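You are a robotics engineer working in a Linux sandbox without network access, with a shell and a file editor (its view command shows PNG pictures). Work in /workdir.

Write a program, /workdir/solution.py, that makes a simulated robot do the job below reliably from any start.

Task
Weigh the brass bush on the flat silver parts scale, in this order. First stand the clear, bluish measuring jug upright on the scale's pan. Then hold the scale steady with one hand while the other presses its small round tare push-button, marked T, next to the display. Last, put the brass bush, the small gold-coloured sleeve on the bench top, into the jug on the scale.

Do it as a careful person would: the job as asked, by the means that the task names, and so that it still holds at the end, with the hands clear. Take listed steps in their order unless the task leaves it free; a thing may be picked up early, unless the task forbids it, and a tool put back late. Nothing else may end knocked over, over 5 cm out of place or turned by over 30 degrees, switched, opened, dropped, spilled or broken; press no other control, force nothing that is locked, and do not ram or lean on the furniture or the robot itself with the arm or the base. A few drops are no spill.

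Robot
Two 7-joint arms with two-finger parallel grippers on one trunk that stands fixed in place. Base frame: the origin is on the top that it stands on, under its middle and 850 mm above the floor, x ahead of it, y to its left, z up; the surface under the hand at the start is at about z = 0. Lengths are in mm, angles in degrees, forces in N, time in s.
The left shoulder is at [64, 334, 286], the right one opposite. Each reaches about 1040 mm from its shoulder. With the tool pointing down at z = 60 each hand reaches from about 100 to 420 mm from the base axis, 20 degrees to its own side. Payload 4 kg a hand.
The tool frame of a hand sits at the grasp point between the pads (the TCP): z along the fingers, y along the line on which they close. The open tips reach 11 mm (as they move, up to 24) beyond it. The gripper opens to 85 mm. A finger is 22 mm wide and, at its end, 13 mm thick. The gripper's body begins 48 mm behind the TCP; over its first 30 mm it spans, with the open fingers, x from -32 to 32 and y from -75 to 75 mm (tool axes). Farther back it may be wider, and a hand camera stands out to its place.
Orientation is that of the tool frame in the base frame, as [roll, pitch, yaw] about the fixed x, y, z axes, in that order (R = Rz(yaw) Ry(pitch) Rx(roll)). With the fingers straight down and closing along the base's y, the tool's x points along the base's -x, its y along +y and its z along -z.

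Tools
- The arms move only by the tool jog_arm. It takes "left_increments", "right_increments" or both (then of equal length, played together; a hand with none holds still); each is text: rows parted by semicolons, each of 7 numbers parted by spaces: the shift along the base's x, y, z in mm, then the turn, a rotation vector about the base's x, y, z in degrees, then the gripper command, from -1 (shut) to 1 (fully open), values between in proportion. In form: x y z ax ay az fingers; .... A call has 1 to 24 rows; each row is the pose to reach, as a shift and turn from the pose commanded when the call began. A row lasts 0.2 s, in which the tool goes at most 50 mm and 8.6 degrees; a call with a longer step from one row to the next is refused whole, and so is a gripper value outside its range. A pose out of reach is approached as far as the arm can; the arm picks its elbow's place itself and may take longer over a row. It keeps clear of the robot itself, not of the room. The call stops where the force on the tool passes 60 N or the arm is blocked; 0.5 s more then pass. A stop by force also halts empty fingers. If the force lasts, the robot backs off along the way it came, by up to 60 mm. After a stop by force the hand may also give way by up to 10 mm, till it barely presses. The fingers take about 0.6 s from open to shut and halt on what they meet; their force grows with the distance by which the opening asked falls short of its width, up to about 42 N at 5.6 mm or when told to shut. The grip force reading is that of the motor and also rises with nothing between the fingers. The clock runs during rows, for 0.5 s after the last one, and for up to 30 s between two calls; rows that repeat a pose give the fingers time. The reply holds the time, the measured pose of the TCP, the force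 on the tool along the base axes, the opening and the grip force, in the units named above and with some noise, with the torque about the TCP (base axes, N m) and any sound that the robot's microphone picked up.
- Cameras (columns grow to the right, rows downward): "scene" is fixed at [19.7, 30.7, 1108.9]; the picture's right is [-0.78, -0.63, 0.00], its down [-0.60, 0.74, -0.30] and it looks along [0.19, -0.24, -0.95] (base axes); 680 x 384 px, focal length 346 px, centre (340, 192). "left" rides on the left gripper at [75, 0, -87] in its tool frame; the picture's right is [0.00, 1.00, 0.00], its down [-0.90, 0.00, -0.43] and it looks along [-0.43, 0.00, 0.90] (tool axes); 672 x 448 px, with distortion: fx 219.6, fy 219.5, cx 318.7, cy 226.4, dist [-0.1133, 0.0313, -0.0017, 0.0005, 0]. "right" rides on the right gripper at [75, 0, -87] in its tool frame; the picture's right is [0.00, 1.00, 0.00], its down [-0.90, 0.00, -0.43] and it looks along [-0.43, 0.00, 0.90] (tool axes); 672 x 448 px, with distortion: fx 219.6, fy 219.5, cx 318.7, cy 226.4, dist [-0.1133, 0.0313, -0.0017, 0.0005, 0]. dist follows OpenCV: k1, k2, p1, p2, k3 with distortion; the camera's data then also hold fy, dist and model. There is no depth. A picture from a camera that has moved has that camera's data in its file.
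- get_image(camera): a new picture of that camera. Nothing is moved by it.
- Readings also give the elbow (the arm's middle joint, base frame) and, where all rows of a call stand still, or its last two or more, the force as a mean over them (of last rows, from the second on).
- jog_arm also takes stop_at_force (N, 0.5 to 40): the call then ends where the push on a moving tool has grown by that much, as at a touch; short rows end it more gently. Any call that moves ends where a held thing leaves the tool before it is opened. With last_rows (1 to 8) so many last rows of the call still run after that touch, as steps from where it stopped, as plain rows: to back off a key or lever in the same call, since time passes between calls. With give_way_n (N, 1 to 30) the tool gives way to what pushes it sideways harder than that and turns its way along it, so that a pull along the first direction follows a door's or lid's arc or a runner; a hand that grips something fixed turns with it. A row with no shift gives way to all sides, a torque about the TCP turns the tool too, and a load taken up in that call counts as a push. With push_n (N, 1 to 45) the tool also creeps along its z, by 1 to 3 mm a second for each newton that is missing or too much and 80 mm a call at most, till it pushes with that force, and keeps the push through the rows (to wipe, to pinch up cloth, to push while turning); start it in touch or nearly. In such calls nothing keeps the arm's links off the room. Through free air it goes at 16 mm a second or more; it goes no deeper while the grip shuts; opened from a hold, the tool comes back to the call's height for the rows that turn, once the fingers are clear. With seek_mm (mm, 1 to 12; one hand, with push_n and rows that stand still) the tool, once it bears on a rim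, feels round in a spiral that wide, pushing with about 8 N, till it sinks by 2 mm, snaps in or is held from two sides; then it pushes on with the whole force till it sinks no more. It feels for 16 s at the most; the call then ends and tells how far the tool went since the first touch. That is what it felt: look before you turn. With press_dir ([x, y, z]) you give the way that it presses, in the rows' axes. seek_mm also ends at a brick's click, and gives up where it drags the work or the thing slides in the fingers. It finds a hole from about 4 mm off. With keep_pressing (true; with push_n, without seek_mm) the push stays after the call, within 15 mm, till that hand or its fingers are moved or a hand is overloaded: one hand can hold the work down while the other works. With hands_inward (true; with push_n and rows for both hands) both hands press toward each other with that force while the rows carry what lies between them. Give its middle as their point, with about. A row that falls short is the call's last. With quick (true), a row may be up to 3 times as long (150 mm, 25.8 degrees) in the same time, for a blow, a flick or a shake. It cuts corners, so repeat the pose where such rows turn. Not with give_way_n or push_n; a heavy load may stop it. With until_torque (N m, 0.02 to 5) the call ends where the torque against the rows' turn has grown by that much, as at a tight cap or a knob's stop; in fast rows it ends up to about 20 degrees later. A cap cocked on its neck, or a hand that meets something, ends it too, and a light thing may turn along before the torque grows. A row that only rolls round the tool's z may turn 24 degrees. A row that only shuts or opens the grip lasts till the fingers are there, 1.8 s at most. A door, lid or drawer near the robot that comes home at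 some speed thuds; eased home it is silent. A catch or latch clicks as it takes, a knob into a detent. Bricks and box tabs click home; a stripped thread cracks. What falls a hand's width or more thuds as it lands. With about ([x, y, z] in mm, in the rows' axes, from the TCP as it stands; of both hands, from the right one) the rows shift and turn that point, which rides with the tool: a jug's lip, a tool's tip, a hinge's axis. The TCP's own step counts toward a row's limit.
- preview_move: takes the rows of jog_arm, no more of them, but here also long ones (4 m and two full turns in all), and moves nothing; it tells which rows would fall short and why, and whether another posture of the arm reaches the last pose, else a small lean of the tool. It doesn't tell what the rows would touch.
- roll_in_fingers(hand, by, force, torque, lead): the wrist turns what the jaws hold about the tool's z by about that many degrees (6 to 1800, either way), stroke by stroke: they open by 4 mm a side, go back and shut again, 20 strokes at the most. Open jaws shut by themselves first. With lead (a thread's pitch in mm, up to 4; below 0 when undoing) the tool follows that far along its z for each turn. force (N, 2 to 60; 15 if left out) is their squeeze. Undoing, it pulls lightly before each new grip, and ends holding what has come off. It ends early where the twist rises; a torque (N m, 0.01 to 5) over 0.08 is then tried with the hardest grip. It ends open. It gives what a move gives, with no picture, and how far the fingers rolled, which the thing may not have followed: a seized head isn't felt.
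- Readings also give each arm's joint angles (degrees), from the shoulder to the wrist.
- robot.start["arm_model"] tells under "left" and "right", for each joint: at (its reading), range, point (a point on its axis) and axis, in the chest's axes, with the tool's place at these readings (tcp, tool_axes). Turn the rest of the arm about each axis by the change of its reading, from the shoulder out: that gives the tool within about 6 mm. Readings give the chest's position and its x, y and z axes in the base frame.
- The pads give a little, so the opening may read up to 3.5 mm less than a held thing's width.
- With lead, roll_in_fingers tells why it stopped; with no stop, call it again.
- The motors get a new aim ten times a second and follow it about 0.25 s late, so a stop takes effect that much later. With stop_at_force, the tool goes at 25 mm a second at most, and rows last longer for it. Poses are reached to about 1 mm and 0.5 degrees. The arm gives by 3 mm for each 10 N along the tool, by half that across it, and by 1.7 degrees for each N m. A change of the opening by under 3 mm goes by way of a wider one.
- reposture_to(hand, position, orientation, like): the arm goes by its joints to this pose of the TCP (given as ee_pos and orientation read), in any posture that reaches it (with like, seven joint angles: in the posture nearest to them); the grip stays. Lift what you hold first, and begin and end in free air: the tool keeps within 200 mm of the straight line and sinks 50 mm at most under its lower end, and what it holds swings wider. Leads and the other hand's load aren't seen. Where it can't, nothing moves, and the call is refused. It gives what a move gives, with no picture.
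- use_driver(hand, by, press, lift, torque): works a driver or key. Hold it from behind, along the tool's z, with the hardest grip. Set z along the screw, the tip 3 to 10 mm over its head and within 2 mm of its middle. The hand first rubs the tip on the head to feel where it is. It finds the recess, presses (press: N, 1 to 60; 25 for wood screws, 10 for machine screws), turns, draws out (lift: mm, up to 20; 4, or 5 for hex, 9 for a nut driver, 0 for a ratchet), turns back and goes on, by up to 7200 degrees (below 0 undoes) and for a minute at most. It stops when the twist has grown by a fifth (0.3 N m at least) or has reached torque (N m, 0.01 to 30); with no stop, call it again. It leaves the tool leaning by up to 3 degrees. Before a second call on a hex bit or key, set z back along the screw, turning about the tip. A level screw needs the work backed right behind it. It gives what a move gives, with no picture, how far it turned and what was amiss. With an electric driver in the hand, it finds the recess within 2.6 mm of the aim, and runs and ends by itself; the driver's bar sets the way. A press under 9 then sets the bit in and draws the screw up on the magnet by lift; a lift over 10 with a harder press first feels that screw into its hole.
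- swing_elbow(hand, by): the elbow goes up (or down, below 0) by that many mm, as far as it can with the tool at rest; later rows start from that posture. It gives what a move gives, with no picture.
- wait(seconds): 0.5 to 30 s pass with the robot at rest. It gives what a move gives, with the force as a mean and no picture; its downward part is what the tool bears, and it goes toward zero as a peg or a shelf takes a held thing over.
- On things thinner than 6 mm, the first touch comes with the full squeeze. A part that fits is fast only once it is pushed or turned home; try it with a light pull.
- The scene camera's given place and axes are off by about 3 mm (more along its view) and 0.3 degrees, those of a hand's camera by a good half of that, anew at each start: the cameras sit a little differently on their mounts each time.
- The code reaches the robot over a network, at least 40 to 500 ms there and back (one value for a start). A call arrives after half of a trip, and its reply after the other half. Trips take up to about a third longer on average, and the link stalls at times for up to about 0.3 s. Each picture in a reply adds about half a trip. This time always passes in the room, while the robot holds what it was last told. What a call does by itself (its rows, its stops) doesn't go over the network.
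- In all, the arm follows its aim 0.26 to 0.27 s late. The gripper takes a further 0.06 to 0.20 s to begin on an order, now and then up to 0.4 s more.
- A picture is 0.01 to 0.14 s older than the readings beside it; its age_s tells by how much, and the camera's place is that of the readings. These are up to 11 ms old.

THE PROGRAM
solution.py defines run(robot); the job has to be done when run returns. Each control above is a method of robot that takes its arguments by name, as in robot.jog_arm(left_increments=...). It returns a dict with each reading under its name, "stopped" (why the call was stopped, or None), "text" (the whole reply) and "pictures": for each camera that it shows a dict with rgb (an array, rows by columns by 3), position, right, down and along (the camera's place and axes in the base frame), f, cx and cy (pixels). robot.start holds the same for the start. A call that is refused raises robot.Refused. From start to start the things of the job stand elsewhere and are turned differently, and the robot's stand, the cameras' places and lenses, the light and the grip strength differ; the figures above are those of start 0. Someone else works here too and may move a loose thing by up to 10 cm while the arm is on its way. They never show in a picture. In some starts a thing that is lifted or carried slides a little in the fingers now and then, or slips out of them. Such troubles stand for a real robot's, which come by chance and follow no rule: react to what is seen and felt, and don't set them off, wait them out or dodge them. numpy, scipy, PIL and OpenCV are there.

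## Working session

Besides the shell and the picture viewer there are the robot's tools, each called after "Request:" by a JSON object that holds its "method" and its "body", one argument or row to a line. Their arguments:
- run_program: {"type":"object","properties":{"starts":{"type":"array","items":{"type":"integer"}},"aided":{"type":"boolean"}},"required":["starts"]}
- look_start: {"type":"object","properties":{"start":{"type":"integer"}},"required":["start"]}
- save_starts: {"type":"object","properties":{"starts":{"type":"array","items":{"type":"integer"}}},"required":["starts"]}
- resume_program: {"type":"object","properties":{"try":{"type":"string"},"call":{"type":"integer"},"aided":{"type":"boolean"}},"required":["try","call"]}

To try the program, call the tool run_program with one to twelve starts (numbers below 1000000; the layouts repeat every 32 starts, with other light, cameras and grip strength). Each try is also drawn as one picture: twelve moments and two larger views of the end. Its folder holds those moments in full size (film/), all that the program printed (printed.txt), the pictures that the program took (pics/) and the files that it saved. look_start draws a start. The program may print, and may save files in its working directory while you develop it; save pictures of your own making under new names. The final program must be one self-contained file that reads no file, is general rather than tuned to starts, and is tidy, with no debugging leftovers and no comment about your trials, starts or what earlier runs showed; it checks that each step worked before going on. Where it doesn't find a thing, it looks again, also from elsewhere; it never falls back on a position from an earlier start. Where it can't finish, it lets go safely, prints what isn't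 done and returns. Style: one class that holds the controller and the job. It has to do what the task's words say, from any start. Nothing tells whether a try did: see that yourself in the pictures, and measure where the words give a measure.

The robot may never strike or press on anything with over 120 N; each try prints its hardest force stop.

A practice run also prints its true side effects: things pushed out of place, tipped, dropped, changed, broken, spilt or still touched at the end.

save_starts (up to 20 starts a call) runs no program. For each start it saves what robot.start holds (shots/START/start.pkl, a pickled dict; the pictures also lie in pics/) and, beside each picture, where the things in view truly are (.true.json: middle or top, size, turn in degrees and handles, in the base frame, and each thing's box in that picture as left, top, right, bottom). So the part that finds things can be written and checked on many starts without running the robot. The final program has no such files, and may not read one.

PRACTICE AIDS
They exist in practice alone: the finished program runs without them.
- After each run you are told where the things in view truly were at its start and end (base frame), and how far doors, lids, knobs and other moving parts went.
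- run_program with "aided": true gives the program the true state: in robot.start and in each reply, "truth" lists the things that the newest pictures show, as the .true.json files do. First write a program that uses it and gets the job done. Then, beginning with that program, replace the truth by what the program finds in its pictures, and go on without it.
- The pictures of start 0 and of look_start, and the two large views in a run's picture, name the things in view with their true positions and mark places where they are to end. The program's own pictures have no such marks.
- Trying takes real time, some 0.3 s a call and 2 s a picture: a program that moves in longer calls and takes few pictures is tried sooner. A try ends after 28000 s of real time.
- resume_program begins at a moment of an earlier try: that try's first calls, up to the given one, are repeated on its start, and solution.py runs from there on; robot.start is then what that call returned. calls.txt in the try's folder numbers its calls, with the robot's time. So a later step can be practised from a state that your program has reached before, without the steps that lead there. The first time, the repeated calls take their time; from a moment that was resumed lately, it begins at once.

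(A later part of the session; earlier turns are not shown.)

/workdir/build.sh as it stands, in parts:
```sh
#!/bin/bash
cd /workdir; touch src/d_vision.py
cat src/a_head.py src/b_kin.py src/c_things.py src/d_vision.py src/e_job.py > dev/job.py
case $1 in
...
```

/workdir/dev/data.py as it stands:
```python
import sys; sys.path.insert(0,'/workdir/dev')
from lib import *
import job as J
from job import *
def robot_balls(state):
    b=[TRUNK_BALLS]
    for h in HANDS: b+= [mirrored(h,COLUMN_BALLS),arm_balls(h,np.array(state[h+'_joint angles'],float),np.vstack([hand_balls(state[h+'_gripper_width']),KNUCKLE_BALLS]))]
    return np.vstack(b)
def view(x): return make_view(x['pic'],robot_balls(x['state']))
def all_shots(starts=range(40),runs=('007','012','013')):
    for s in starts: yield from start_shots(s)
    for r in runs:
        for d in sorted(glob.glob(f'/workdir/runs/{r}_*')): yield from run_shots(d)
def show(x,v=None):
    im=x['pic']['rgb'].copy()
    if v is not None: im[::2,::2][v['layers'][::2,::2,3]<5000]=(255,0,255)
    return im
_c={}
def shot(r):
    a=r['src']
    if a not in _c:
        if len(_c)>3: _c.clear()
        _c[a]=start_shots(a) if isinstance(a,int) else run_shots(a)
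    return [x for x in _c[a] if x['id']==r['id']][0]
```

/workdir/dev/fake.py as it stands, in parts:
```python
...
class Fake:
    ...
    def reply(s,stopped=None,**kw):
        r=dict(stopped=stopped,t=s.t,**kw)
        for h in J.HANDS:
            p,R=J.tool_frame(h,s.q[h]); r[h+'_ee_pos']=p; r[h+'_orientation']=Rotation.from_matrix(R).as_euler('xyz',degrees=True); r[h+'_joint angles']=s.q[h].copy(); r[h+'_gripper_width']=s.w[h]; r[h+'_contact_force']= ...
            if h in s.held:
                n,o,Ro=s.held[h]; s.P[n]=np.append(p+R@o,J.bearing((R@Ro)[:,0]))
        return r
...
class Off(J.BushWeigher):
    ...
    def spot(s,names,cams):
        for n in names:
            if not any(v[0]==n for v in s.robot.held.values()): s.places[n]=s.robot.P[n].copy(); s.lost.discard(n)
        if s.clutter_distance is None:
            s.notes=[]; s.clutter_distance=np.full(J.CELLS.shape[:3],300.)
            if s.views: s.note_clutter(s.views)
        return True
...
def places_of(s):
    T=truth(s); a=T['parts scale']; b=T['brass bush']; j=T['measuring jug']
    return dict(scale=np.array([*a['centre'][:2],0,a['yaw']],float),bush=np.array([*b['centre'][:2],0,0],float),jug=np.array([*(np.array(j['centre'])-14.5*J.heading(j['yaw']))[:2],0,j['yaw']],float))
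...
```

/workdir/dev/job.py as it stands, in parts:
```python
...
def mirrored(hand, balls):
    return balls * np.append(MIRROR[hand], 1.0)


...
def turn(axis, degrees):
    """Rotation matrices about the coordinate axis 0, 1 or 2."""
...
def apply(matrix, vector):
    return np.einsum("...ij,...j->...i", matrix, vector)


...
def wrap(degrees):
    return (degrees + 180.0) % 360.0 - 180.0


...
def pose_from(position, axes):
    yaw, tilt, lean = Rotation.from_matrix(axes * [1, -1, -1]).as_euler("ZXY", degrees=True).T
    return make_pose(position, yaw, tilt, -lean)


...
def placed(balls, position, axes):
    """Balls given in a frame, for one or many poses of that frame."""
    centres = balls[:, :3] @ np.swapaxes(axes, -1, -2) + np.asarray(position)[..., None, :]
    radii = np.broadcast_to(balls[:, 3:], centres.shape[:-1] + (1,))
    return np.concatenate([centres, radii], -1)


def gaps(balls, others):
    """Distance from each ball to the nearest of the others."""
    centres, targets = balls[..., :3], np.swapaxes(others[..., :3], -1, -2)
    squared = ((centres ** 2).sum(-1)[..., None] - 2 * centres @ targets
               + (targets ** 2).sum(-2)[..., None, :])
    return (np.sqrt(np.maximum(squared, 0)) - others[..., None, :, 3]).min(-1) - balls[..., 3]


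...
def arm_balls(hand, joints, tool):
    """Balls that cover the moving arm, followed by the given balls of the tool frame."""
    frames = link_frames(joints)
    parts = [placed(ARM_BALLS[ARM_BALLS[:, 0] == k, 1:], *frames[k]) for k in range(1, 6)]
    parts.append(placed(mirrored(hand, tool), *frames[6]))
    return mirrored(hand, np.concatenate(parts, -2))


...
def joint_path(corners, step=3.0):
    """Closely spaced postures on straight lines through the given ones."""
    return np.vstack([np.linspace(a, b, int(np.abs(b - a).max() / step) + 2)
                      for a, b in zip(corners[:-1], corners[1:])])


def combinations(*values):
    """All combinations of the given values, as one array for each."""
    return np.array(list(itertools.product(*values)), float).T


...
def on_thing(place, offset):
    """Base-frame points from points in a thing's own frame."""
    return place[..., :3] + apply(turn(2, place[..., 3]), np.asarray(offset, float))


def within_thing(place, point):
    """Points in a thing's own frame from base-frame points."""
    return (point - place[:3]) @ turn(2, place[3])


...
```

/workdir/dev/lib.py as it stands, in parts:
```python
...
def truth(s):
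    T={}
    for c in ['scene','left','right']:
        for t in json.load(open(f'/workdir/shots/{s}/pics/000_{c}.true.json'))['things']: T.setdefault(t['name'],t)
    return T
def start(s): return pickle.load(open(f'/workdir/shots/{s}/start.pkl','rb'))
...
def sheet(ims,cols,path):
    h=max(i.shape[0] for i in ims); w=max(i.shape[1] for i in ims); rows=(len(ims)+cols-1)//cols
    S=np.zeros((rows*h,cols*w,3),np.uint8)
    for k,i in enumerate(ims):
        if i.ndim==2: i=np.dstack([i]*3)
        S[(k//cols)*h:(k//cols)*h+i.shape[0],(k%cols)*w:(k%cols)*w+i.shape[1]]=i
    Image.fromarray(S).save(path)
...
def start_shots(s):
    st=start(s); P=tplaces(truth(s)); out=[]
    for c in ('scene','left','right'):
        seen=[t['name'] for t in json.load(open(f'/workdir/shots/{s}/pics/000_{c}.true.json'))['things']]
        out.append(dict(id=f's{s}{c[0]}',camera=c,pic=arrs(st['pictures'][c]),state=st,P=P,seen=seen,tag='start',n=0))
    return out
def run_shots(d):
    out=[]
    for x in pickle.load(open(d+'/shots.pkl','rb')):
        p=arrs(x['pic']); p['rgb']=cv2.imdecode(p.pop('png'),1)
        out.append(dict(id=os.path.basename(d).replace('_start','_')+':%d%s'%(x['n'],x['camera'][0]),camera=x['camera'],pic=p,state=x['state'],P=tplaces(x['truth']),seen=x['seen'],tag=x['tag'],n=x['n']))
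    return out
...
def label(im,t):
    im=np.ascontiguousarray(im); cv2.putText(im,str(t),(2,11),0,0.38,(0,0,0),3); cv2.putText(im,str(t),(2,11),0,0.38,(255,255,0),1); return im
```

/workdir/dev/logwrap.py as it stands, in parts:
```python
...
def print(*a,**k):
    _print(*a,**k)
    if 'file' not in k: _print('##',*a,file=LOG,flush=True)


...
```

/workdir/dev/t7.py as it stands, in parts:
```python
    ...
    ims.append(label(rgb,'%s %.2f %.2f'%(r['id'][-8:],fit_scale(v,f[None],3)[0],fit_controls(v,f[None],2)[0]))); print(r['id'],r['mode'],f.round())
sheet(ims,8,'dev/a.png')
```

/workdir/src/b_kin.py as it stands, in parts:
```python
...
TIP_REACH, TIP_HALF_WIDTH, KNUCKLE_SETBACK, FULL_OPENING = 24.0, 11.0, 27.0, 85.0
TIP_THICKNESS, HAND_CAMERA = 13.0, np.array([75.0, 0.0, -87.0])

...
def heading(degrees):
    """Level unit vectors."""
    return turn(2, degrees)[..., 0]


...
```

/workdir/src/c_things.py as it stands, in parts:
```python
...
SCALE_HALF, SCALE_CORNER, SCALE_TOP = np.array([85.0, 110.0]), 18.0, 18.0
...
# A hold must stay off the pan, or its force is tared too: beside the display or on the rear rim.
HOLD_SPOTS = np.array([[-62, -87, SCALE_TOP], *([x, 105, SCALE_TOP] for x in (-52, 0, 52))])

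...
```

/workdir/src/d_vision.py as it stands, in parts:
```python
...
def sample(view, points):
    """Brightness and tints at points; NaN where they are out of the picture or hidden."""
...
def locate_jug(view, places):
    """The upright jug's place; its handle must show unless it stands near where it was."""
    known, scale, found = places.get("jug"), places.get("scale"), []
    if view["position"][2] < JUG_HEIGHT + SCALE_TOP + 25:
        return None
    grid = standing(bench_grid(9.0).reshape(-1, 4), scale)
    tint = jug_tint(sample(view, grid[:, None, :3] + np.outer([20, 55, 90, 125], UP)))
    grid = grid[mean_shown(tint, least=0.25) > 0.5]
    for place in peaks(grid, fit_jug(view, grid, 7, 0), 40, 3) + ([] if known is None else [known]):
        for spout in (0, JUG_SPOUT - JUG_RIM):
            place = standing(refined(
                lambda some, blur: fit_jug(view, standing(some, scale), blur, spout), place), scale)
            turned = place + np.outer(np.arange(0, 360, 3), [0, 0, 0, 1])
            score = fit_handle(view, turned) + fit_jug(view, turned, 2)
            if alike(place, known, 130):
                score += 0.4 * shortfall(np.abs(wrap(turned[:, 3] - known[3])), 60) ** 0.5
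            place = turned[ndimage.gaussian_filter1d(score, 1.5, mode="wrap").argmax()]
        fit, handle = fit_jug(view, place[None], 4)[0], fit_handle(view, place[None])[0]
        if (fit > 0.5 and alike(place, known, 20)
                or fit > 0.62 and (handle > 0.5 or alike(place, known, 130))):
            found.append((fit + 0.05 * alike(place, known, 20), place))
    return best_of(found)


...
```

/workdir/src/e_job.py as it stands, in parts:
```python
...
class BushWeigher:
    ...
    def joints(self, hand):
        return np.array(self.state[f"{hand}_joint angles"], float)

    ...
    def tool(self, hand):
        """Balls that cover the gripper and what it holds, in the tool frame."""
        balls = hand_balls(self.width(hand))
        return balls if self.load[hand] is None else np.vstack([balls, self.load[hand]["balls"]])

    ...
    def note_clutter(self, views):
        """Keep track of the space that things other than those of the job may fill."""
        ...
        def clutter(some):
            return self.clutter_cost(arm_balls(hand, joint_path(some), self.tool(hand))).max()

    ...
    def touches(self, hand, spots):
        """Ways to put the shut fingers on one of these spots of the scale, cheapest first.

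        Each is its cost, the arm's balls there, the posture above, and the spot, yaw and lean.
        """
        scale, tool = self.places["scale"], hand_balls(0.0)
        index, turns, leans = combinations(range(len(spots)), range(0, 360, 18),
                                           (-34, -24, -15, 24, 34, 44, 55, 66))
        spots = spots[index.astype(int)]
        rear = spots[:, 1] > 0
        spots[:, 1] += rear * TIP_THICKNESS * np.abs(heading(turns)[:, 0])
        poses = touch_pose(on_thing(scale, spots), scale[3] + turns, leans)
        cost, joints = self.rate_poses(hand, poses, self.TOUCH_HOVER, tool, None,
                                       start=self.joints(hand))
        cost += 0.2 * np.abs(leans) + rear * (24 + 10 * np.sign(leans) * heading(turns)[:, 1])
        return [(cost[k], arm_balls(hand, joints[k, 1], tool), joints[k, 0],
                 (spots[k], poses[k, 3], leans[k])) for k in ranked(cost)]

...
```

Request:
{"method": "run_program", "body": {
  "starts": [0,2,21]
}}

```text
start 0: the program ran to its end; ended at 164 s after 86 calls; force stops 0; side effects: none; picture: runs/016_start0/film.png
truly, at the start (base frame, mm): measuring jug middle [323.0, -461.0, 73.0], turned -11.0 degrees; parts scale pan top [213.0, -67.0, 18.0], turned -101.0 degrees; parts scale middle [195.0, -63.0, 9.0], turned -101.0 degrees; parts scale tare button middle [100.0, -100.0, 19.0], slid to -0.0 (shut 0.0, open 2.0); brass bush middle [131.0, 180.0, 16.0], turned 55.0 degrees; jug top [309.0, -458.0, 4.0], turned -11.0 degrees; spray degreaser trigger middle [657.0, -36.0, 225.0], turned to -0.0 degrees (shut 0.0, open 20.0); spray degreaser middle [670.0, -70.0, 135.0], turned -70.0 degrees; rubber stamp middle [530.0, -50.0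, 39.0], turned -90.0 degrees; lid middle [670.0, -620.0, 210.0], turned -90.0 degrees; ten millimetre gauge block middle [540.0, 61.0, 5.0], turned -83.0 degrees; steel parts dish middle [460.0, -270.0, 21.0], turned -90.0 degrees; wing nut middle [634.0, -218.0, 24.0], turned -157.0 degrees; twenty millimetre gauge block middle [540.0, 109.0, 5.0], turned -87.0 degrees; nut middle [615.0, -242.0, 18.0], turned -121.0 degrees; washer middle [510.0, -468.0, 1.0], turned -90.0 degrees
truly, at the end (base frame, mm): measuring jug middle [226.0, -70.0, 91.0], turned -28.0 degrees; parts scale pan top [213.0, -67.0, 18.0], turned -101.0 degrees; parts scale middle [195.0, -63.0, 9.0], turned -101.0 degrees; parts scale tare button middle [100.0, -100.0, 19.0], slid to -0.0 (shut 0.0, open 2.0); brass bush middle [210.0, -61.0, 38.0], turned 107.0 degrees; jug top [213.0, -63.0, 22.0], turned -28.0 degrees; orange blank middle [330.0, 410.0, 69.0], turned 30.0 degrees; orange blank middle [330.0, 670.0, 69.0], turned 70.0 degrees; green plug gauge middle [520.0, 390.0, 64.0], turned -90.0 degrees; lid middle [670.0, -620.0, 210.0], turned -90.0 degrees; washer middle [510.0, -468.0, 1.0], turned -90.0 degrees; orange blank middle [522.0, 682.0, 73.0], turned -10.0 degrees; washer middle [510.0, -400.0, 1.0], turned -90.0 degrees; washer middle [521.0, -434.0, 1.0], turned -90.0 degrees; red plug gauge middle [540.0, 290.0, 64.0], turned -90.0 degrees; steel parts dish middle [460.0, -270.0, 21.0], turned -90.0 degrees
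truly, parts that move: parts scale tare button slides from 0 (shut) to 2 (open) mm: -0 at the start, -0 to 1.6 on the way, -0 at the end; spray degreaser trigger turns from 0 (shut) to 20 (open) degrees: -0 at the start, -0 to -0 on the way, -0 at the end; right bench drawer slides from 0 (shut) to 380 (open) mm: 0 at the start, 0 to 0 on the way, 0 at the end
rear hold
Done.

start 2: the program ran to its end; ended at 158 s after 96 calls; force stops 0; side effects: none; picture: runs/016_start2/film.png
truly, at the start (base frame, mm): measuring jug middle [203.0, -180.0, 73.0], turned 150.0 degrees; parts scale pan top [263.0, -551.0, 18.0], turned 133.0 degrees; parts scale middle [276.0, -539.0, 9.0], turned 133.0 degrees; parts scale tare button middle [301.0, -440.0, 19.0], slid to -0.0 (shut 0.0, open 2.0); brass bush middle [45.0, -637.0, 16.0], turned -132.0 degrees
truly, at the end (base frame, mm): measuring jug middle [250.0, -547.0, 91.0], turned 166.0 degrees; parts scale pan top [263.0, -551.0, 18.0], turned 133.0 degrees; parts scale middle [276.0, -539.0, 9.0], turned 133.0 degrees; parts scale tare button middle [301.0, -440.0, 19.0], slid to -0.0 (shut 0.0, open 2.0); brass bush middle [267.0, -553.0, 38.0], turned -178.0 degrees; jug top [264.0, -551.0, 22.0], turned 166.0 degrees
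truly, parts that move: parts scale tare button slides from 0 (shut) to 2 (open) mm: -0 at the start, -0 to 1.5 on the way, -0 at the end; right bench drawer slides from 0 (shut) to 380 (open) mm: 0 at the start, 0 to 0 on the way, 0 at the end; left bench drawer slides from 0 (shut) to 380 (open) mm: 0 at the start, 0 to 0 on the way, 0 at the end; spray degreaser trigger turns from 0 (shut) to 20 (open) degrees: -0 at the start, -0 to -0 on the way, -0 at the end
lookout right scale+jug+bush
Setback: the jug is not where it was seen before.
Done.

start 21: the program ran to its end; ended at 175 s after 96 calls; force stops 0; side effects: none; picture: runs/016_start21/film.png
truly, at the start (base frame, mm): measuring jug middle [245.0, -274.0, 73.0], turned 137.0 degrees; parts scale pan top [209.0, 2.0, 18.0], turned -45.0 degrees; parts scale middle [196.0, -11.0, 9.0], turned -45.0 degrees; parts scale tare button middle [174.0, -111.0, 19.0], slid to -0.0 (shut 0.0, open 2.0); brass bush middle [225.0, 305.0, 16.0], turned 179.0 degrees; jug top [256.0, -284.0, 4.0], turned 137.0 degrees; spray degreaser trigger middle [657.0, 64.0, 225.0], turned to -0.0 degrees (shut 0.0, open 20.0); steel parts dish middle [460.0, -170.0, 21.0], turned -90.0 degrees; rubber stamp middle [530.0, 50.0, 39.0], turned -90.0 degrees
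truly, at the end (base frame, mm): measuring jug middle [212.0, 14.0, 91.0], turned 78.0 degrees; parts scale pan top [208.0, 1.0, 18.0], turned -46.0 degrees; parts scale middle [195.0, -12.0, 9.0], turned -46.0 degrees; parts scale tare button middle [172.0, -111.0, 19.0], slid to -0.0 (shut 0.0, open 2.0); brass bush middle [208.0, -4.0, 38.0], turned -116.0 degrees; jug top [209.0, 0.0, 22.0], turned 78.0 degrees; orange blank middle [330.0, 510.0, 69.0], turned 30.0 degrees; lid middle [670.0, -520.0, 210.0], turned -90.0 degrees; green plug gauge middle [520.0, 490.0, 64.0], turned -90.0 degrees; red plug gauge middle [540.0, 390.0, 64.0], turned -90.0 degrees; microfibre cloth middle [342.0, -592.0, 3.0]; sponge middle [535.0, -530.0, 16.0]; washer middle [510.0, -368.0, 1.0], turned -90.0 degrees
truly, parts that move: parts scale tare button slides from 0 (shut) to 2 (open) mm: -0 at the start, -0 to 1.6 on the way, -0 at the end; spray degreaser trigger turns from 0 (shut) to 20 (open) degrees: -0 at the start, -0 to -0 on the way, -0 at the end; right bench drawer slides from 0 (shut) to 380 (open) mm: 0 at the start, 0 to 0 on the way, 0 at the end
rear hold
Setback: the scale is not held.
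rear hold
Done.
```

View /workdir/runs/016_start21/film.png

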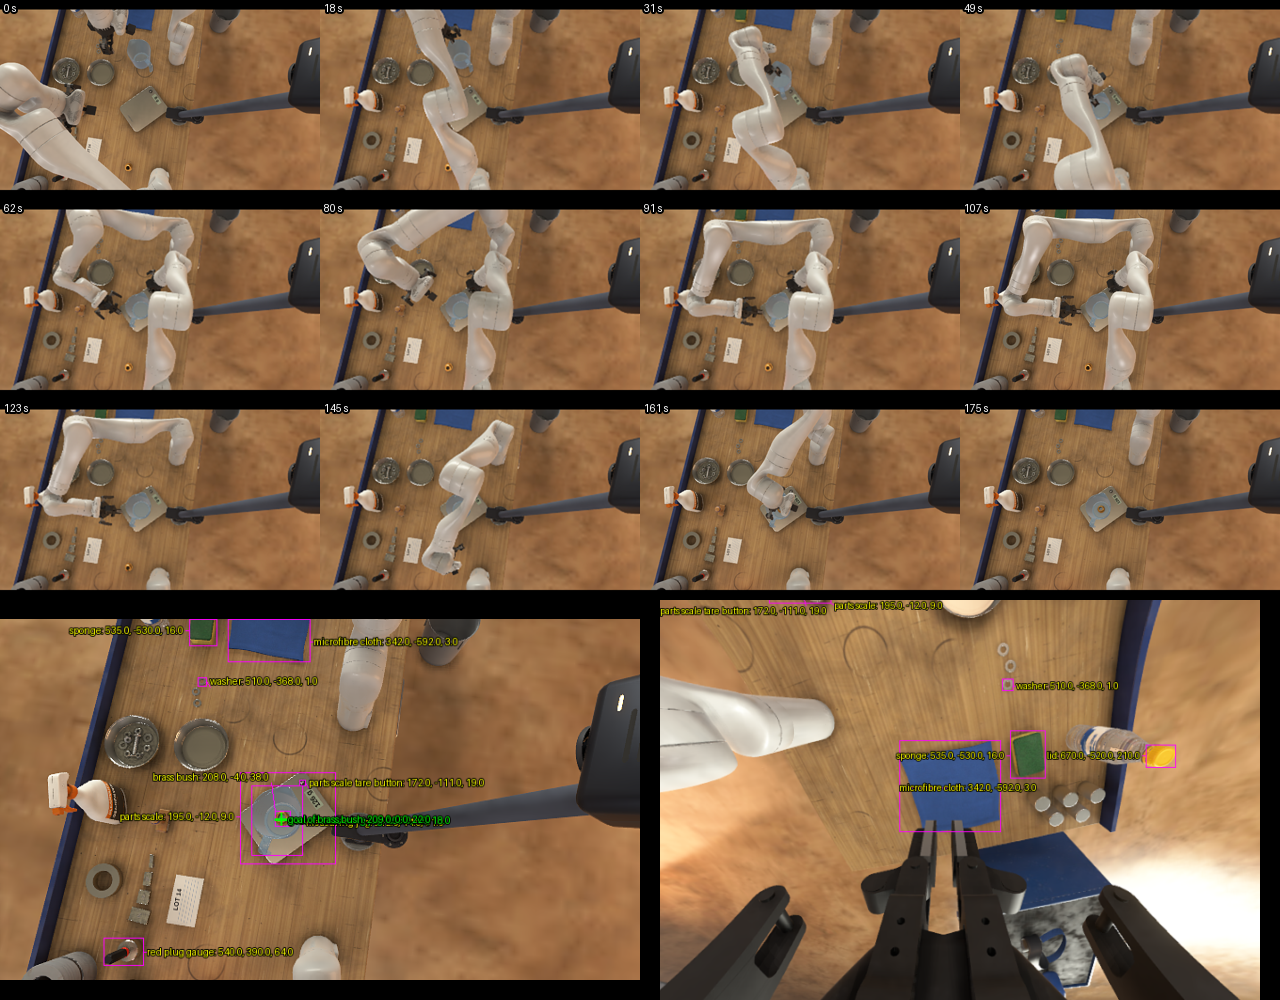

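```bash
cd /workdir && cut -c1-190 runs/016_start21/log.txt | sed -n 28,85p
```

```text
22 t41 jog l [250 -42 153] q [60 28 -2 101 0 56 73] F [0 0 0] w 32.7  
23 t42 jog l [248 -41 224] q [60 22 -3 95 0 67 73] F [0 0 -1] w 32.7  
24 pic scene
25 pic left
26 pic right
   spot ['scale', 'jug', 'bush'] ['scene', 'left', 'right'] True {'scale': [196, -13, 0, 314], 'jug': [208, -2, 18, 78], 'bush': [224, 304, 0, 0]} lost []
27 t49 jog l [248 -42 223] q [60 22 -3 95 0 67 73] F [0 0 0] w 0.0  
28 t50 jog r [345 -462 397] q [4 -1 28 91 1 90 146] F [0 0 0] w 0.1  
29 t52 rep l [248 -41 330] q [59 18 -4 81 0 86 72] dq=1 F [0 0 0] w 0.0  
30 t54 rep l [147 -112 328] q [79 23 -11 75 15 88 62] dq=2 F [0 0 -1] w 0.0  
31 t56 rep l [173 -112 79] q [89 43 -2 95 27 57 45] dq=1 F [0 0 0] w 0.0  
32 t59 rep r [324 29 325] q [29 32 -2 75 -35 98 125] dq=2 F [0 0 0] w 0.1  
33 t62 rep r [324 28 75] q [27 52 -4 91 -36 68 145] dq=4 F [-1 0 1] w 0.1  
34 pic right
   spot ['scale'] ['right'] True {'scale': [196, -11, 0, 315]} lost []
## rear hold
35 t64 jog r [323 32 55] q [28 54 -3 90 -37 67 147] F [0 1 0] w 0.1  
36 t67 jog r [324 33 42] q [28 56 -3 90 -37 66 147] F [0 1 0] w 0.1 touch 
37 t69 jog r [326 35 33] q [28 57 -4 89 -37 65 147] F [4 4 6] w 0.1  
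## Setback: the scale is not held.
38 t70 jog r [324 33 70] q [28 53 -4 90 -36 68 144] F [-2 0 1] w 0.1  
39 t71 jog r [323 33 75] q [28 52 -4 90 -36 69 144] F [2 0 0] w 0.1  
40 pic scene
41 pic left
42 pic right
   spot ['scale', 'jug', 'bush'] ['scene', 'left', 'right'] True {'scale': [196, -14, 0, 313], 'jug': [208, -1, 18, 78], 'bush': [224, 306, 0, 0]} lost []
43 t80 rep r [323 -22 329] q [48 15 6 86 -9 82 112] dq=1 F [-1 -1 0] w 0.1  
44 t83 rep r [322 27 328] q [23 36 -44 65 7 99 124] dq=0 F [0 0 0] w 0.1  
45 t85 rep r [322 26 74] q [21 67 -40 68 8 88 133] dq=1 F [0 0 0] w 0.1  
46 t86 rep l [171 -113 80] q [89 43 -2 95 28 56 46] dq=2 F [0 0 0] w 0.0  
47 pic right
   spot ['scale'] ['right'] True {'scale': [196, -12, 0, 314]} lost []
## rear hold
48 t88 jog r [320 29 54] q [22 70 -40 67 8 86 133] F [-1 0 0] w 0.1  
49 t91 jog r [322 30 43] q [22 70 -40 67 9 85 134] F [0 0 1] w 0.1 touch 
50 t93 jog r [322 30 43] q [22 71 -40 67 9 85 134] F [-1 -2 9] w 0.1  
51 pic left
   spot ['scale'] ['left'] True {'scale': [195, -14, 0, 313]} lost []
52 t96 jog l [169 -112 54] q [89 45 -2 96 29 53 44] F [0 0 0] w 0.0  
53 t99 jog l [170 -112 45] q [90 46 -2 96 29 52 44] F [1 0 3] w 0.0 touch {'heard': 'click'}
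54 t101 jog l [170 -112 55] q [89 45 -2 96 29 54 44] F [0 0 0] w 0.0  
55 wait 
56 t105 jog r [322 30 44] q [22 70 -40 67 9 85 134] F [0 0 0] w 0.1  
57 t106 jog l [169 -112 81] q [89 43 -3 95 28 57 46] F [-1 1 -1] w 0.0  
58 t107 jog r [321 30 74] q [21 68 -41 68 8 87 133] F [0 0 0] w 0.1  
59 pic left
   display True
60 pic scene
61 pic left
62 pic right
   spot ['scale', 'jug', 'bush'] ['scene', 'left', 'right'] True {'scale': [195, -14, 0, 313], 'jug': [208, -1, 18, 435], 'bush': [224, 308, 0, 0]} lost []
63 t115 rep l [144 -112 328] q [89 27 -7 73 24 93 58] dq=2 F [0 -1 0] w 0.0  
64 t118 rep l [353 53 355] q [51 18 -5 79 16 92 54] dq=0 F [0 0 1] w 0.0  
65 t120 rep l [413 276 378] q [15 9 0 84 7 91 50] dq=2 F [1 0 0] w 0.0  
66 t123 rep l [345 462 397] q [-11 0 14 90 0 90 46] dq=14 F [0 0 -1] w 0.0  
67 t124 jog r [322 30 75] q [21 68 -41 67 8 88 133] F [1 0 0] w 62.7  
68 t126 rep r [321 30 324] q [23 36 -46 66 8 98 123] dq=0 F [0 -1 0] w 62.7  
69 t129 rep r [280 138 356] q [46 34 -22 54 -2 97 77] dq=2 F [0 1 1] w 62.7  
```

```bash
cd /workdir && python - <<'E'
import sys; sys.path.insert(0,'dev')
from data import *
for run,S,ns in (('016_start21',[196,-11,0,-45],(34,47,51)),('016_start0',[195,-63,0,-101],range(200))):
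  S=np.array(S,float)
  for x in run_shots('runs/'+run):
    if x['n'] in ns and x['tag']=='scale' and x['state']['right_gripper_width']<1 and x['state']['left_gripper_width']<1:
        st=x['state']; R=Rotation.from_euler('xyz',st['right_orientation'],degrees=True).as_matrix(); P=pose_from(st['right_ee_pos'],R)
        edge=P[:3]+apply(R,np.array([[-11*np.sign(P[5]),s*13,24] for s in (-1,1)]))
        print(run,x['n'],P.round(1),wrap(P[3]-S[3]).round(),within_thing(S,edge).round(1).tolist(),st['right_contact_force'])
E
grep -A8 "rear hold" runs/016_start0/log.txt | cut -c1-150
```

```text
016_start21 34 [323.5  27.9  75.  152.2  -0.   44.3] -163.0 [[58.0, 102.6, 50.1], [50.3, 127.5, 50.1]] [-0.8, 0.2, 0.7]
016_start21 47 [ 3.220e+02  2.590e+01  7.480e+01 -1.727e+02  1.000e-01  4.380e+01] -128.0 [[68.0, 100.3, 49.9], [47.5, 116.2, 49.8]] [-0.2, -0.1, 0.4]
016_start21 51 [ 3.218e+02  3.020e+01  4.270e+01 -1.730e+02 -2.000e-01  4.410e+01] -128.0 [[64.6, 103.2, 17.8], [44.1, 119.2, 17.9]] [-0.9, -1.6, 9.0]
016_start0 38 [ 3.186e+02 -3.210e+01  7.620e+01  6.300e+00  1.000e-01 -3.410e+01] 107.0 [[-65.1, 107.4, 50.2], [-40.2, 115.1, 50.1]] [0.0, -0.3, 0.2]
016_start0 42 [ 3.212e+02 -3.010e+01  4.310e+01  6.000e+00 -2.000e-01 -3.380e+01] 107.0 [[-67.5, 109.8, 17.0], [-42.6, 117.4, 17.1]] [1.4, -1.2, 8.7]
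## rear hold
39 t76 jog r [318 -31 57] q [35 51 -2 88 -16 72 -21] F [0 0 0] w 0.0  
40 t79 jog r [320 -31 44] q [35 53 -2 87 -16 71 -21] F [0 0 1] w 0.0 touch 
41 t81 jog r [321 -30 43] q [35 53 -1 87 -16 71 -21] F [1 -1 9] w 0.0  
42 pic left
   spot ['scale'] ['left'] True {'scale': [192, -63, 0, 259]} lost []
43 t84 jog l [98 -99 55] q [94 47 -3 91 20 62 28] F [0 0 1] w 0.0  
44 t88 jog l [97 -100 45] q [94 48 -3 91 20 61 28] F [1 -1 3] w 0.0 touch {'heard': 'click'}
45 t89 jog l [97 -100 55] q [94 47 -3 91 20 62 28] F [1 1 0] w 0.0  
```

```bash
cd /workdir && export OMP_NUM_THREADS=1 OPENBLAS_NUM_THREADS=1 && python - <<'E'
s=open('src/e_job.py').read()
s=s.replace('''        cost += 0.2 * np.abs(leans) + rear * (24 + 10 * np.sign(leans) * heading(turns)[:, 1])
''','''        outward = -np.sign(leans) * heading(turns)[:, 1]
        cost += 0.2 * np.abs(leans) + rear * np.where(outward > 0.8, 45 - 30 * outward, np.inf)
''').replace("rear * np.where(outward > 0.8, 45 - 30 * outward, np.inf)","np.where(rear, np.where(outward > 0.8, 45 - 30 * outward, np.inf), 0)")
s=s.replace("spots[:, 1] += rear * TIP_THICKNESS * np.abs(heading(turns)[:, 0])","spots[:, 1] += rear * TIP_HALF_EDGE * np.abs(heading(turns)[:, 0])")
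open('src/e_job.py','w').write(s)
s=open('src/b_kin.py').read()
s=s.replace("TIP_THICKNESS, HAND_CAMERA = 13.0,","TIP_HALF_EDGE, HAND_CAMERA = 10.0,")
open('src/b_kin.py','w').write(s)
s=open('src/c_things.py').read()
s=s.replace("[x, 105, SCALE_TOP]","[x, 104, SCALE_TOP]")
open('src/c_things.py','w').write(s)
s=open('src/d_vision.py').read()
s=s.replace("turned = place + np.outer(np.arange(0, 360, 3), [0, 0, 0, 1])","turned = np.c_[np.tile(place[:3], (120, 1)), np.arange(-180, 180, 3)]")
open('src/d_vision.py','w').write(s)
import sys; sys.path.insert(0,'dev')
from lib import *
import json
for s in (0,21):
  T={}
  for c in ['scene','left','right']:
    for t in json.load(open(f'/workdir/shots/{s}/pics/000_{c}.true.json'))['things']: T[(t['name'],tuple(t.get('centre',[])))]=t
  print(s,[(t['name'],t.get('centre'),t.get('size'),t.get('yaw')) for t in T.values()])
E
./build.sh log
```

```text
0 [('measuring jug', [323.0, -461.0, 73.0], [173.0, 120.0, 145.0], -11.0), ('parts scale pan', None, [146.0, 140.0], -101.0), ('parts scale', [195.0, -63.0, 9.0], [170.0, 220.0, 18.0], -101.0), ('parts scale tare button', [100.0, -100.0, 19.0], None, None), ('brass bush', [131.0, 180.0, 16.0], [40.0, 40.0, 32.0], 55.0), ('jug', None, [72.0, 72.0], -11.0), ('spray degreaser trigger', [657.0, -36.0, 225.0], None, None), ('spray degreaser', [670.0, -70.0, 135.0], [111.0, 58.0, 270.0], -70.0), ('rubber stamp', [530.0, -50.0, 39.0], [62.0, 32.0, 78.0], -90.0), ('lid', [670.0, -620.0, 210.0], [32.0, 32.0, 13.0], -90.0), ('ten millimetre gauge block', [540.0, 61.0, 5.0], [35.0, 10.0, 9.0], -83.0), ('steel parts dish', [460.0, -270.0, 21.0], [150.0, 146.0, 42.0], -90.0), ('wing nut', [634.0, -218.0, 24.0], [38.0, 12.0, 19.0], -157.0), ('twenty millimetre gauge block', [540.0, 109.0, 5.0], [35.0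, 20.0, 9.0], -87.0), ('nut', [615.0, -242.0, 18.0], [19.0, 16.0, 8.0], -121.0), ('washer', [510.0, -468.0, 1.0], [24.0, 24.0, 3.0], -90.0)]
21 [('measuring jug', [245.0, -274.0, 73.0], [173.0, 120.0, 145.0], 137.0), ('parts scale pan', None, [146.0, 140.0], -45.0), ('parts scale', [196.0, -11.0, 9.0], [170.0, 220.0, 18.0], -45.0), ('parts scale tare button', [174.0, -111.0, 19.0], None, None), ('brass bush', [225.0, 305.0, 16.0], [40.0, 40.0, 32.0], 179.0), ('jug', None, [72.0, 72.0], 137.0), ('spray degreaser trigger', [657.0, 64.0, 225.0], None, None), ('steel parts dish', [460.0, -170.0, 21.0], [150.0, 146.0, 42.0], -90.0), ('rubber stamp', [530.0, 50.0, 39.0], [62.0, 32.0, 78.0], -90.0)]
```

```bash
cd /workdir && cat > dev/clut.py <<'E'
from data import *
import json
JOB=('measuring jug','parts scale','brass bush','jug')
def things(s):
    T={}
    for c in ['scene','left','right']:
        for t in json.load(open(f'/workdir/shots/{s}/pics/000_{c}.true.json'))['things']:
            if t.get('centre') and t.get('size') and len(t['size'])==3 and t['name'] not in JOB: T[(t['name'],tuple(t['centre']))]=t
    return list(T.values())
UNIQ=('rubber stamp','lid','steel parts dish','spray degreaser','red plug gauge','green plug gauge','inspection card','sponge')
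def build():
    W=[]; F={}; todo=list(range(32))
    for t in things(0): W.append((t['name'],np.array(t['centre']),np.array(t['size']),t.get('yaw') or 0))
    for _ in range(4):
      for s in todo[:]:
        T=things(s); f=None
        for t in T:
            w=[w for w in W if w[0]==t['name']]
            if t['name'] in UNIQ and w and t.get('yaw') is not None:
                a=round((t['yaw']-w[0][3])/90)*90; f=np.append(np.array(t['centre'])-turn(2,a)@w[0][1],a); break
        if f is None: continue
        F[s]=f; todo.remove(s)
        for t in T:
            c=within_thing(f,np.array(t['centre']))
            if not any(w[0]==t['name'] and np.linalg.norm(w[1]-c)<15 for w in W): W.append((t['name'],c,np.array(t['size']),(t.get('yaw') or 0)-f[3]))
    return W,F,todo
W,F,TODO=build()
# the bottle under the lid, the second dish
W.append(('bottle',np.array([670,-620,105.]),np.array([66,66,210.]),0)); W.append(('dish2',np.array([630,-240,21.]),np.array([150,150,42.]),0))
def true_gap(s,balls):
    b=within_thing(F[s],balls[...,:3]); best=(1e9,'')
    for n,c,size,yaw in W:
        if size[2]<12: continue
        l=np.abs((b-c)@turn(2,yaw))
        if abs(size[0]-size[1])<6: d=np.hypot(np.maximum(np.hypot(l[...,0],l[...,1])-size[0]/2,0),np.maximum(l[...,2]-size[2]/2,0))
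        else: d=np.linalg.norm(np.maximum(l-size/2,0),axis=-1)
        best=min(best,((d-balls[...,3]).min(),n))
    return best
if __name__=='__main__':
    print(TODO); print({s:f.round().astype(int).tolist() for s,f in F.items()})
    for w in W:
        if w[2][2]>12: print(w[0],w[1].round(),w[2],w[3])
E
python dev/clut.py
```

```text
[1, 2, 3, 4, 14, 17, 18, 19, 22, 25, 26, 27, 28, 29, 31]
{0: [0, 0, 0, 0], 5: [0, 150, 0, 0], 6: [0, 400, 0, 0], 7: [0, 50, 0, 0], 8: [-50, -150, 0, 0], 9: [0, -100, 0, 0], 10: [0, 150, 0, 0], 11: [0, 100, 0, 0], 12: [450, 350, 0, 270], 13: [0, 200, 0, 0], 15: [0, 100, 0, 0], 16: [0, -100, 0, 0], 20: [0, -100, 0, 0], 21: [0, 100, 0, 0], 23: [-50, 50, 0, 0], 24: [0, 100, 0, 0], 30: [0, -100, 0, 0]}
spray degreaser [670. -70. 135.] [111.  58. 270.] -70.0
rubber stamp [530. -50.  39.] [62. 32. 78.] -90.0
lid [ 670. -620.  210.] [32. 32. 13.] -90.0
steel parts dish [ 460. -270.   21.] [150. 146.  42.] -90.0
wing nut [ 634. -218.   24.] [38. 12. 19.] -157.0
red plug gauge [540. 290.  64.] [ 53.  53. 128.] -90.0
bolt [ 648. -248.   23.] [58. 20. 17.] 90.0
orange blank [330. 410.  69.] [110. 110. 137.] 30.0
steel setting ring [650. 130.  11.] [90. 90. 22.] -90.0
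grey blank [670. 370.  69.] [104. 104. 137.] -90.0
green plug gauge [520. 390.  64.] [ 51.  51. 128.] -90.0
bottle [ 670. -620.  105.] [ 66.  66. 210.] 0
dish2 [ 630. -240.   21.] [150. 150.  42.] 0
```

```bash
cd /workdir && python - <<'E'
import sys; sys.path.insert(0,'dev')
from clut import *
for s in TODO: print(s,[(t['name'][:12],t['centre'][:2],t['size'][2],t.get('yaw')) for t in things(s)][:5])
E
```

```text
1 []
2 []
3 []
4 []
14 []
17 []
18 []
19 []
22 []
25 []
26 []
27 []
28 []
29 []
31 []
```

View /workdir/shots/19/pics/000_scene.png

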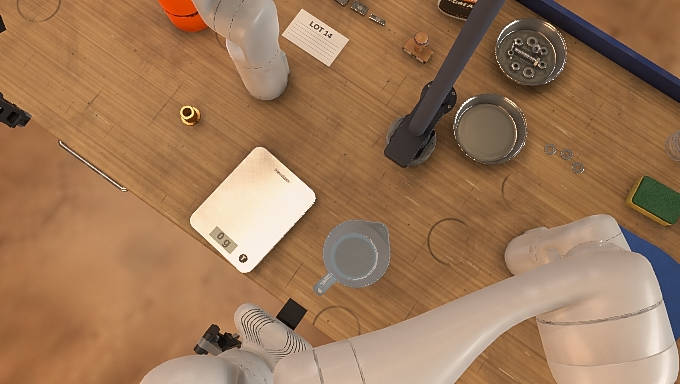

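```bash
cd /workdir && export OMP_NUM_THREADS=1 OPENBLAS_NUM_THREADS=1 && python - <<'E'
s=open('dev/clut.py').read()
s=s.replace("# the bottle","""W.append(('orange blank',np.array([330,670,69.]),np.array([110,110,137.]),0)); W.append(('tray',np.array([520,620,70.]),np.array([240,300,145.]),0))
def fit_frames():
    for s in TODO:
        V=[view(x) for x in start_shots(s)]
        x,y,a=combinations(range(-900,901,50),range(-900,901,50),(0,90,180,270)); f=np.c_[x,y,0*x,a]; sc=0
        for v in V:
            g=lambda p: np.nan_to_num(sample(v,on_thing(f,p)))
            sc=sc+sum((g([330+dx,410+dy,137])[:,1]<-1.0)*1. for dx,dy in((38,0),(-38,0),(0,38),(0,-38)))+sum((g([342+dx,-692+dy,3])[:,1]>1.1)*.7 for dx,dy in((60,60),(-60,60),(60,-60),(-60,-60)))+sum((g([430+dx,150+dy,1])[:,0]>0.4)*.7 for dx,dy in((25,35),(-25,35),(25,-35),(-25,-35)))+2*(g([535,-630,30])[:,2]>0.3)
        F[s]=f[sc.argmax()]; print(s,F[s],np.sort(sc)[-2:])
    pickle.dump(F,open('/workdir/dev/frames.pkl','wb'))
if os.path.exists('/workdir/dev/frames.pkl'): F=pickle.load(open('/workdir/dev/frames.pkl','rb'))
else: fit_frames()
# the bottle""")
open('dev/clut.py','w').write(s)
E
python dev/clut.py | head -16
cat > dev/fake2.py <<'E'
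"""planner test: true clearance to clutter, optional person moves"""
from fake import *
import clut
from multiprocessing import Pool
mode=sys.argv[1]; N=int(sys.argv[2]) if len(sys.argv)>2 else 0
def moved(s,P,rng):
    for _ in range(200):
        Q={k:v.copy() for k,v in P.items()}; n=rng.choice(list(Q)); Q[n]+=[*(rng.uniform(50,100)*J.heading(rng.uniform(0,360))),rng.uniform(-10,10)]
        x,y=J.combinations(np.linspace(-85,85,6),np.linspace(-110,110,7))
        B={'scale':np.c_[J.on_thing(Q['scale'],np.c_[x,y,0*x+9]),0*x+3],'jug':J.placed(J.JUG_BALLS,Q['jug'][:3],J.turn(2,Q['jug'][3])),'bush':np.array([[*Q['bush'][:2],16,20]])}
        fixed=np.vstack([J.TRUNK_BALLS,J.COLUMN_BALLS,J.mirrored('right',J.COLUMN_BALLS)]+[B[k] for k in B if k!=n])
        if J.gaps(B[n],fixed).min()>25 and clut.true_gap(s,B[n])[0]>20 and clut.within_thing(clut.F[s],Q[n][:3])[0]>(0 if n=='scale' else -40): return Q,n
    return P,'-'
class Rec(Off):
    def follow(s,hand,corners):
        path=J.joint_path([s.joints(hand),*corners]); s.chk(hand,path,'go'); super().follow(hand,corners)
    def jog(s,hand,rows,**k):
        r=super().jog(hand,rows,**k); s.chk(hand,s.joints(hand)[None],'jog'); return r
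    def chk(s,hand,path,tag):
        g=clut.true_gap(s.layout,J.arm_balls(hand,path,s.tool(hand))); s.worst=min(s.worst,(round(g[0]),g[1],tag,s.steps_done,s.load[hand] is not None))
def one(a):
    s,k=a; d=start(s); P=places_of(s); n='-'
    if k: P,n=moved(s,P,np.random.default_rng(s*100+k))
    r=Fake({h:d[h+'_joint angles'] for h in J.HANDS},P); o=Rec(r); o.layout=s; o.worst=(999,); o.views=[view(x) for x in start_shots(s)] if mode=='v' else None
    if k and o.views:
        o.places=places_of(s); o.lost=set(); o.note_clutter(o.views); o.notes=[]
    out=io.StringIO()
    with contextlib.redirect_stdout(out): o.run()
    return s,k,n,o.worst,out.getvalue().replace('\n',' '),o.notes,r.t
if __name__=='__main__':
    R=Pool(2).map(one,[(s,k) for s in range(32) for k in (range(1,N+1) if N else [0])],1)
    print('gaps',sorted(r[3][0] for r in R)[:40],'rear',sum(any('REAR' in n for n in r[5]) for r in R),'of',len(R))
    for r in R:
        if r[3][0]<20 or r[4]!='Done. ': print(*r[:4],r[4][:170],' | '.join(r[5])[:200])
E
python dev/fake2.py n; python dev/fake2.py v
```

```text
1 [ 350. -450.    0.  180.] [5.6 9.5]
2 [ 350. -450.    0.  180.] [4.2 4.8]
3 [ 350. -150.    0.  180.] [4.7 6.8]
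4 [ 350. -150.    0.  180.] [4.8 5.5]
14 [ 350. -150.    0.  180.] [4.8 5.1]
17 [ 300. -100.    0.  180.] [4.9 5.5]
18 [ 350. -150.    0.  180.] [2.8 6.2]
19 [-150. -300.   -0.    0.] [6.3 6.3]
22 [ 450. -900.    0.   90.] [6.3 7. ]
25 [-250. -750.   -0.    0.] [5.6 5.6]
26 [700.   0.   0. 180.] [4.9 5.6]
27 [ 350. -150.    0.  180.] [4.  5.8]
28 [450. 350.   0. 270.] [10.2 18.8]
29 [ 350. -150.    0.  180.] [2.8 3.4]
31 [ 300. -200.    0.  180.] [5.4 8.8]
[1, 2, 3, 4, 14, 17, 18, 19, 22, 25, 26, 27, 28, 29, 31]
gaps [-46, -42, -18, -15, -13, -6, -1, 2, 5, 13, 24, 41, 43, 46, 55, 61, 65, 67, 72, 76, 77, 89, 90, 95, 106, 115, 120, 143, 147, 159, 168, 183] rear 8 of 32
1 0 - (-6, 'orange blank', 'jog', 2, False) Done.  jug:r 0,29,119 | c0 | put:r -0,28,123 | hold:r -15,48,37 | press:l 44,36,46 | bush:r -0,26,61 | c10 | put:r 0,19,96
7 0 - (13, 'steel parts dish', 'jog', 1, False) Done.  jug:l -0,56,79 | c0 | put:l 0,27,84 | REAR:r -34,26,22 | press:l -15,47,29 | bush:r -0,48,48 | c9 | put:r -0,15,92
15 0 - (-1, 'red plug gauge', 'jog', 2, False) Done.  jug:r -0,29,141 | c0 | put:r -0,32,68 | REAR:r 55,17,24 | press:l -15,44,16 | bush:l -0,23,61 | c9 | put:l -0,24,77
19 0 - (-13, 'spray degreaser', 'go', 1, False) Done.  jug:r -0,55,113 | c0 | put:r 0,20,111 | hold:r -15,22,38 | press:l 44,36,51 | bush:l 12,26,55 | c9 | put:l -0,61,96
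22 0 - (-18, 'red plug gauge', 'go', 0, True) Done.  jug:r -0,24,57 | c0 | put:r -0,26,114 | hold:r -15,42,38 | press:l 44,46,40 | bush:r -0,35,61 | c3 | put:r -10,19,113
23 0 - (-46, 'spray degreaser', 'go', 1, False) Done.  jug:l -0,45,14 | c10 | put:l -0,21,105 | REAR:r 55,17,24 | press:l -15,43,35 | bush:r -12,44,26 | c9 | put:r -0,28,96
24 0 - (2, 'orange blank', 'jog', 2, False) Done.  jug:r -0,17,76 | c0 | put:r -0,52,63 | hold:l 55,11,19 | press:r -24,54,26 | bush:r 12,37,59 | c2 | put:r -0,45,96
25 0 - (-42, 'red plug gauge', 'jog', 1, False) Done.  jug:r -0,32,73 | c16 | put:r -0,26,98 | hold:r -15,38,38 | press:l 44,52,38 | bush:r -24,19,42 | c3 | put:r -10,15,108
26 0 - (-15, 'green plug gauge', 'jog', 2, False) Done.  jug:l -0,17,108 | c0 | put:l -0,50,111 | hold:r 44,19,42 | press:l -24,34,46 | bush:l 12,42,59 | c9 | put:l -0,48,96
31 0 - (5, 'green plug gauge', 'go', 2, True) Setback: the left arm has no free way. Done.  jug:r -0,52,85 | c0 | put:r 0,21,56 | hold:r -24,23,40 | press:l 44,31,48 | bush:r -24,19,42 | c17 | put:r -10,16,109
gaps [-42, -18, -15, -13, 5, 10, 14, 24, 35, 41, 45, 47, 48, 61, 65, 67, 72, 72, 77, 82, 89, 90, 95, 103, 106, 115, 120, 147, 159, 168, 183, 191] rear 8 of 32
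15 0 - (10, 'red plug gauge', 'jog', 2, False) Done.  jug:r -0,29,141 | c11 | put:r -0,32,68 | REAR:r 44,18,20 | press:l -15,44,16 | bush:l -0,23,61 | c9 | put:l 0,24,77
16 0 - (41, 'orange blank', 'go', 2, True) Setback: the right arm has no way up. Done.  jug:r -0,21,124 | c5 | put:r -0,26,73 | hold:l -24,53,18 | press:r 55,14,43 | bush:r -12,63,27 | c9 | put:r -0,18,96
19 0 - (-13, 'spray degreaser', 'go', 1, False) Done.  jug:r -0,55,113 | c0 | put:r 0,20,111 | hold:r -15,22,38 | press:l 44,36,51 | bush:l 12,26,55 | c9 | put:l -0,61,96
22 0 - (-18, 'red plug gauge', 'go', 0, True) Done.  jug:r -0,24,57 | c0 | put:r -0,26,114 | hold:r -15,42,38 | press:l 44,45,40 | bush:r -0,35,61 | c3 | put:r -10,19,113
23 0 - (14, 'rubber stamp', 'jog', 1, False) Done.  jug:l -0,45,14 | c10 | put:l -0,21,105 | REAR:r 44,22,24 | press:l -15,43,35 | bush:r -12,56,25 | c9 | put:r -0,28,96
25 0 - (-42, 'red plug gauge', 'jog', 1, False) Done.  jug:r -0,32,73 | c16 | put:r -0,26,98 | hold:r -15,38,38 | press:l 44,51,38 | bush:r -24,19,42 | c3 | put:r -10,15,108
26 0 - (-15, 'green plug gauge', 'jog', 2, False) Done.  jug:l -0,17,108 | c0 | put:l -0,50,111 | hold:r 44,19,42 | press:l -24,34,46 | bush:l 12,42,59 | c9 | put:l -0,48,96
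31 0 - (5, 'green plug gauge', 'go', 2, True) Done.  jug:r -0,52,85 | c0 | put:r 0,21,56 | hold:r -24,23,40 | press:l 44,31,48 | bush:r -24,19,42 | c27 | put:r -10,16,109
```

```bash
cd /workdir && export OMP_NUM_THREADS=1 OPENBLAS_NUM_THREADS=1 && python - <<'E'
import pickle,numpy as np
F=pickle.load(open('dev/frames.pkl','rb'))
for s,f in {19:(350,-150),26:(350,-150),22:(350,-450),25:(350,-450)}.items(): F[s]=np.array([*f,0,180.])
pickle.dump(F,open('dev/frames.pkl','wb'))
E
cat > dev/t10.py <<'E'
from fake import *
import clut
def draw(s,empty,filled,P,tag):
    c=np.logical_and.accumulate(~empty,-1)&filled
    h=(c*np.arange(1,14)).max(-1); unk=~(empty|filled)[...,0]
    im=cv2.applyColorMap((h*19).astype(np.uint8),cv2.COLORMAP_JET)[...,::-1].copy(); im[h==0]=255; im[unk&(h==0)]=190
    im=cv2.resize(im,None,fx=4,fy=4,interpolation=cv2.INTER_NEAREST)
    px=lambda p:(int((p[1]+1010)/5),int((p[0]+410)/5))
    for n,c,size,yaw in clut.W:
        if size[2]>12: p=J.on_thing(clut.F[s],c); cv2.circle(im,px(p),int(size[:2].max()/10),(0,0,0),1); cv2.putText(im,str(int(size[2]/10)),px(p),0,0.3,(0,0,0),1)
    for n,p in P.items(): cv2.circle(im,px(p),{'scale':20,'jug':12,'bush':4}[n],(255,0,255),1)
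    return label(im,tag)
ims=[]
for s in (1,15,23,31,12,7):
    o=Off(Fake({h:start(s)[h+'_joint angles'] for h in J.HANDS},places_of(s))); o.views=[view(x) for x in start_shots(s)]; o.spot(J.LOCATORS,0); ims.append(draw(s,o.empty,o.filled,o.places,s))
for s in (0,2,21):
    z=np.load(f'runs/016_start{s}/clutter.npz'); ims.append(draw(s,z['empty'],z['filled'],places_of(s),f'end {s}'))
sheet(ims,3,'dev/a.png')
E
python dev/t10.py
```

```text
(no output)
```

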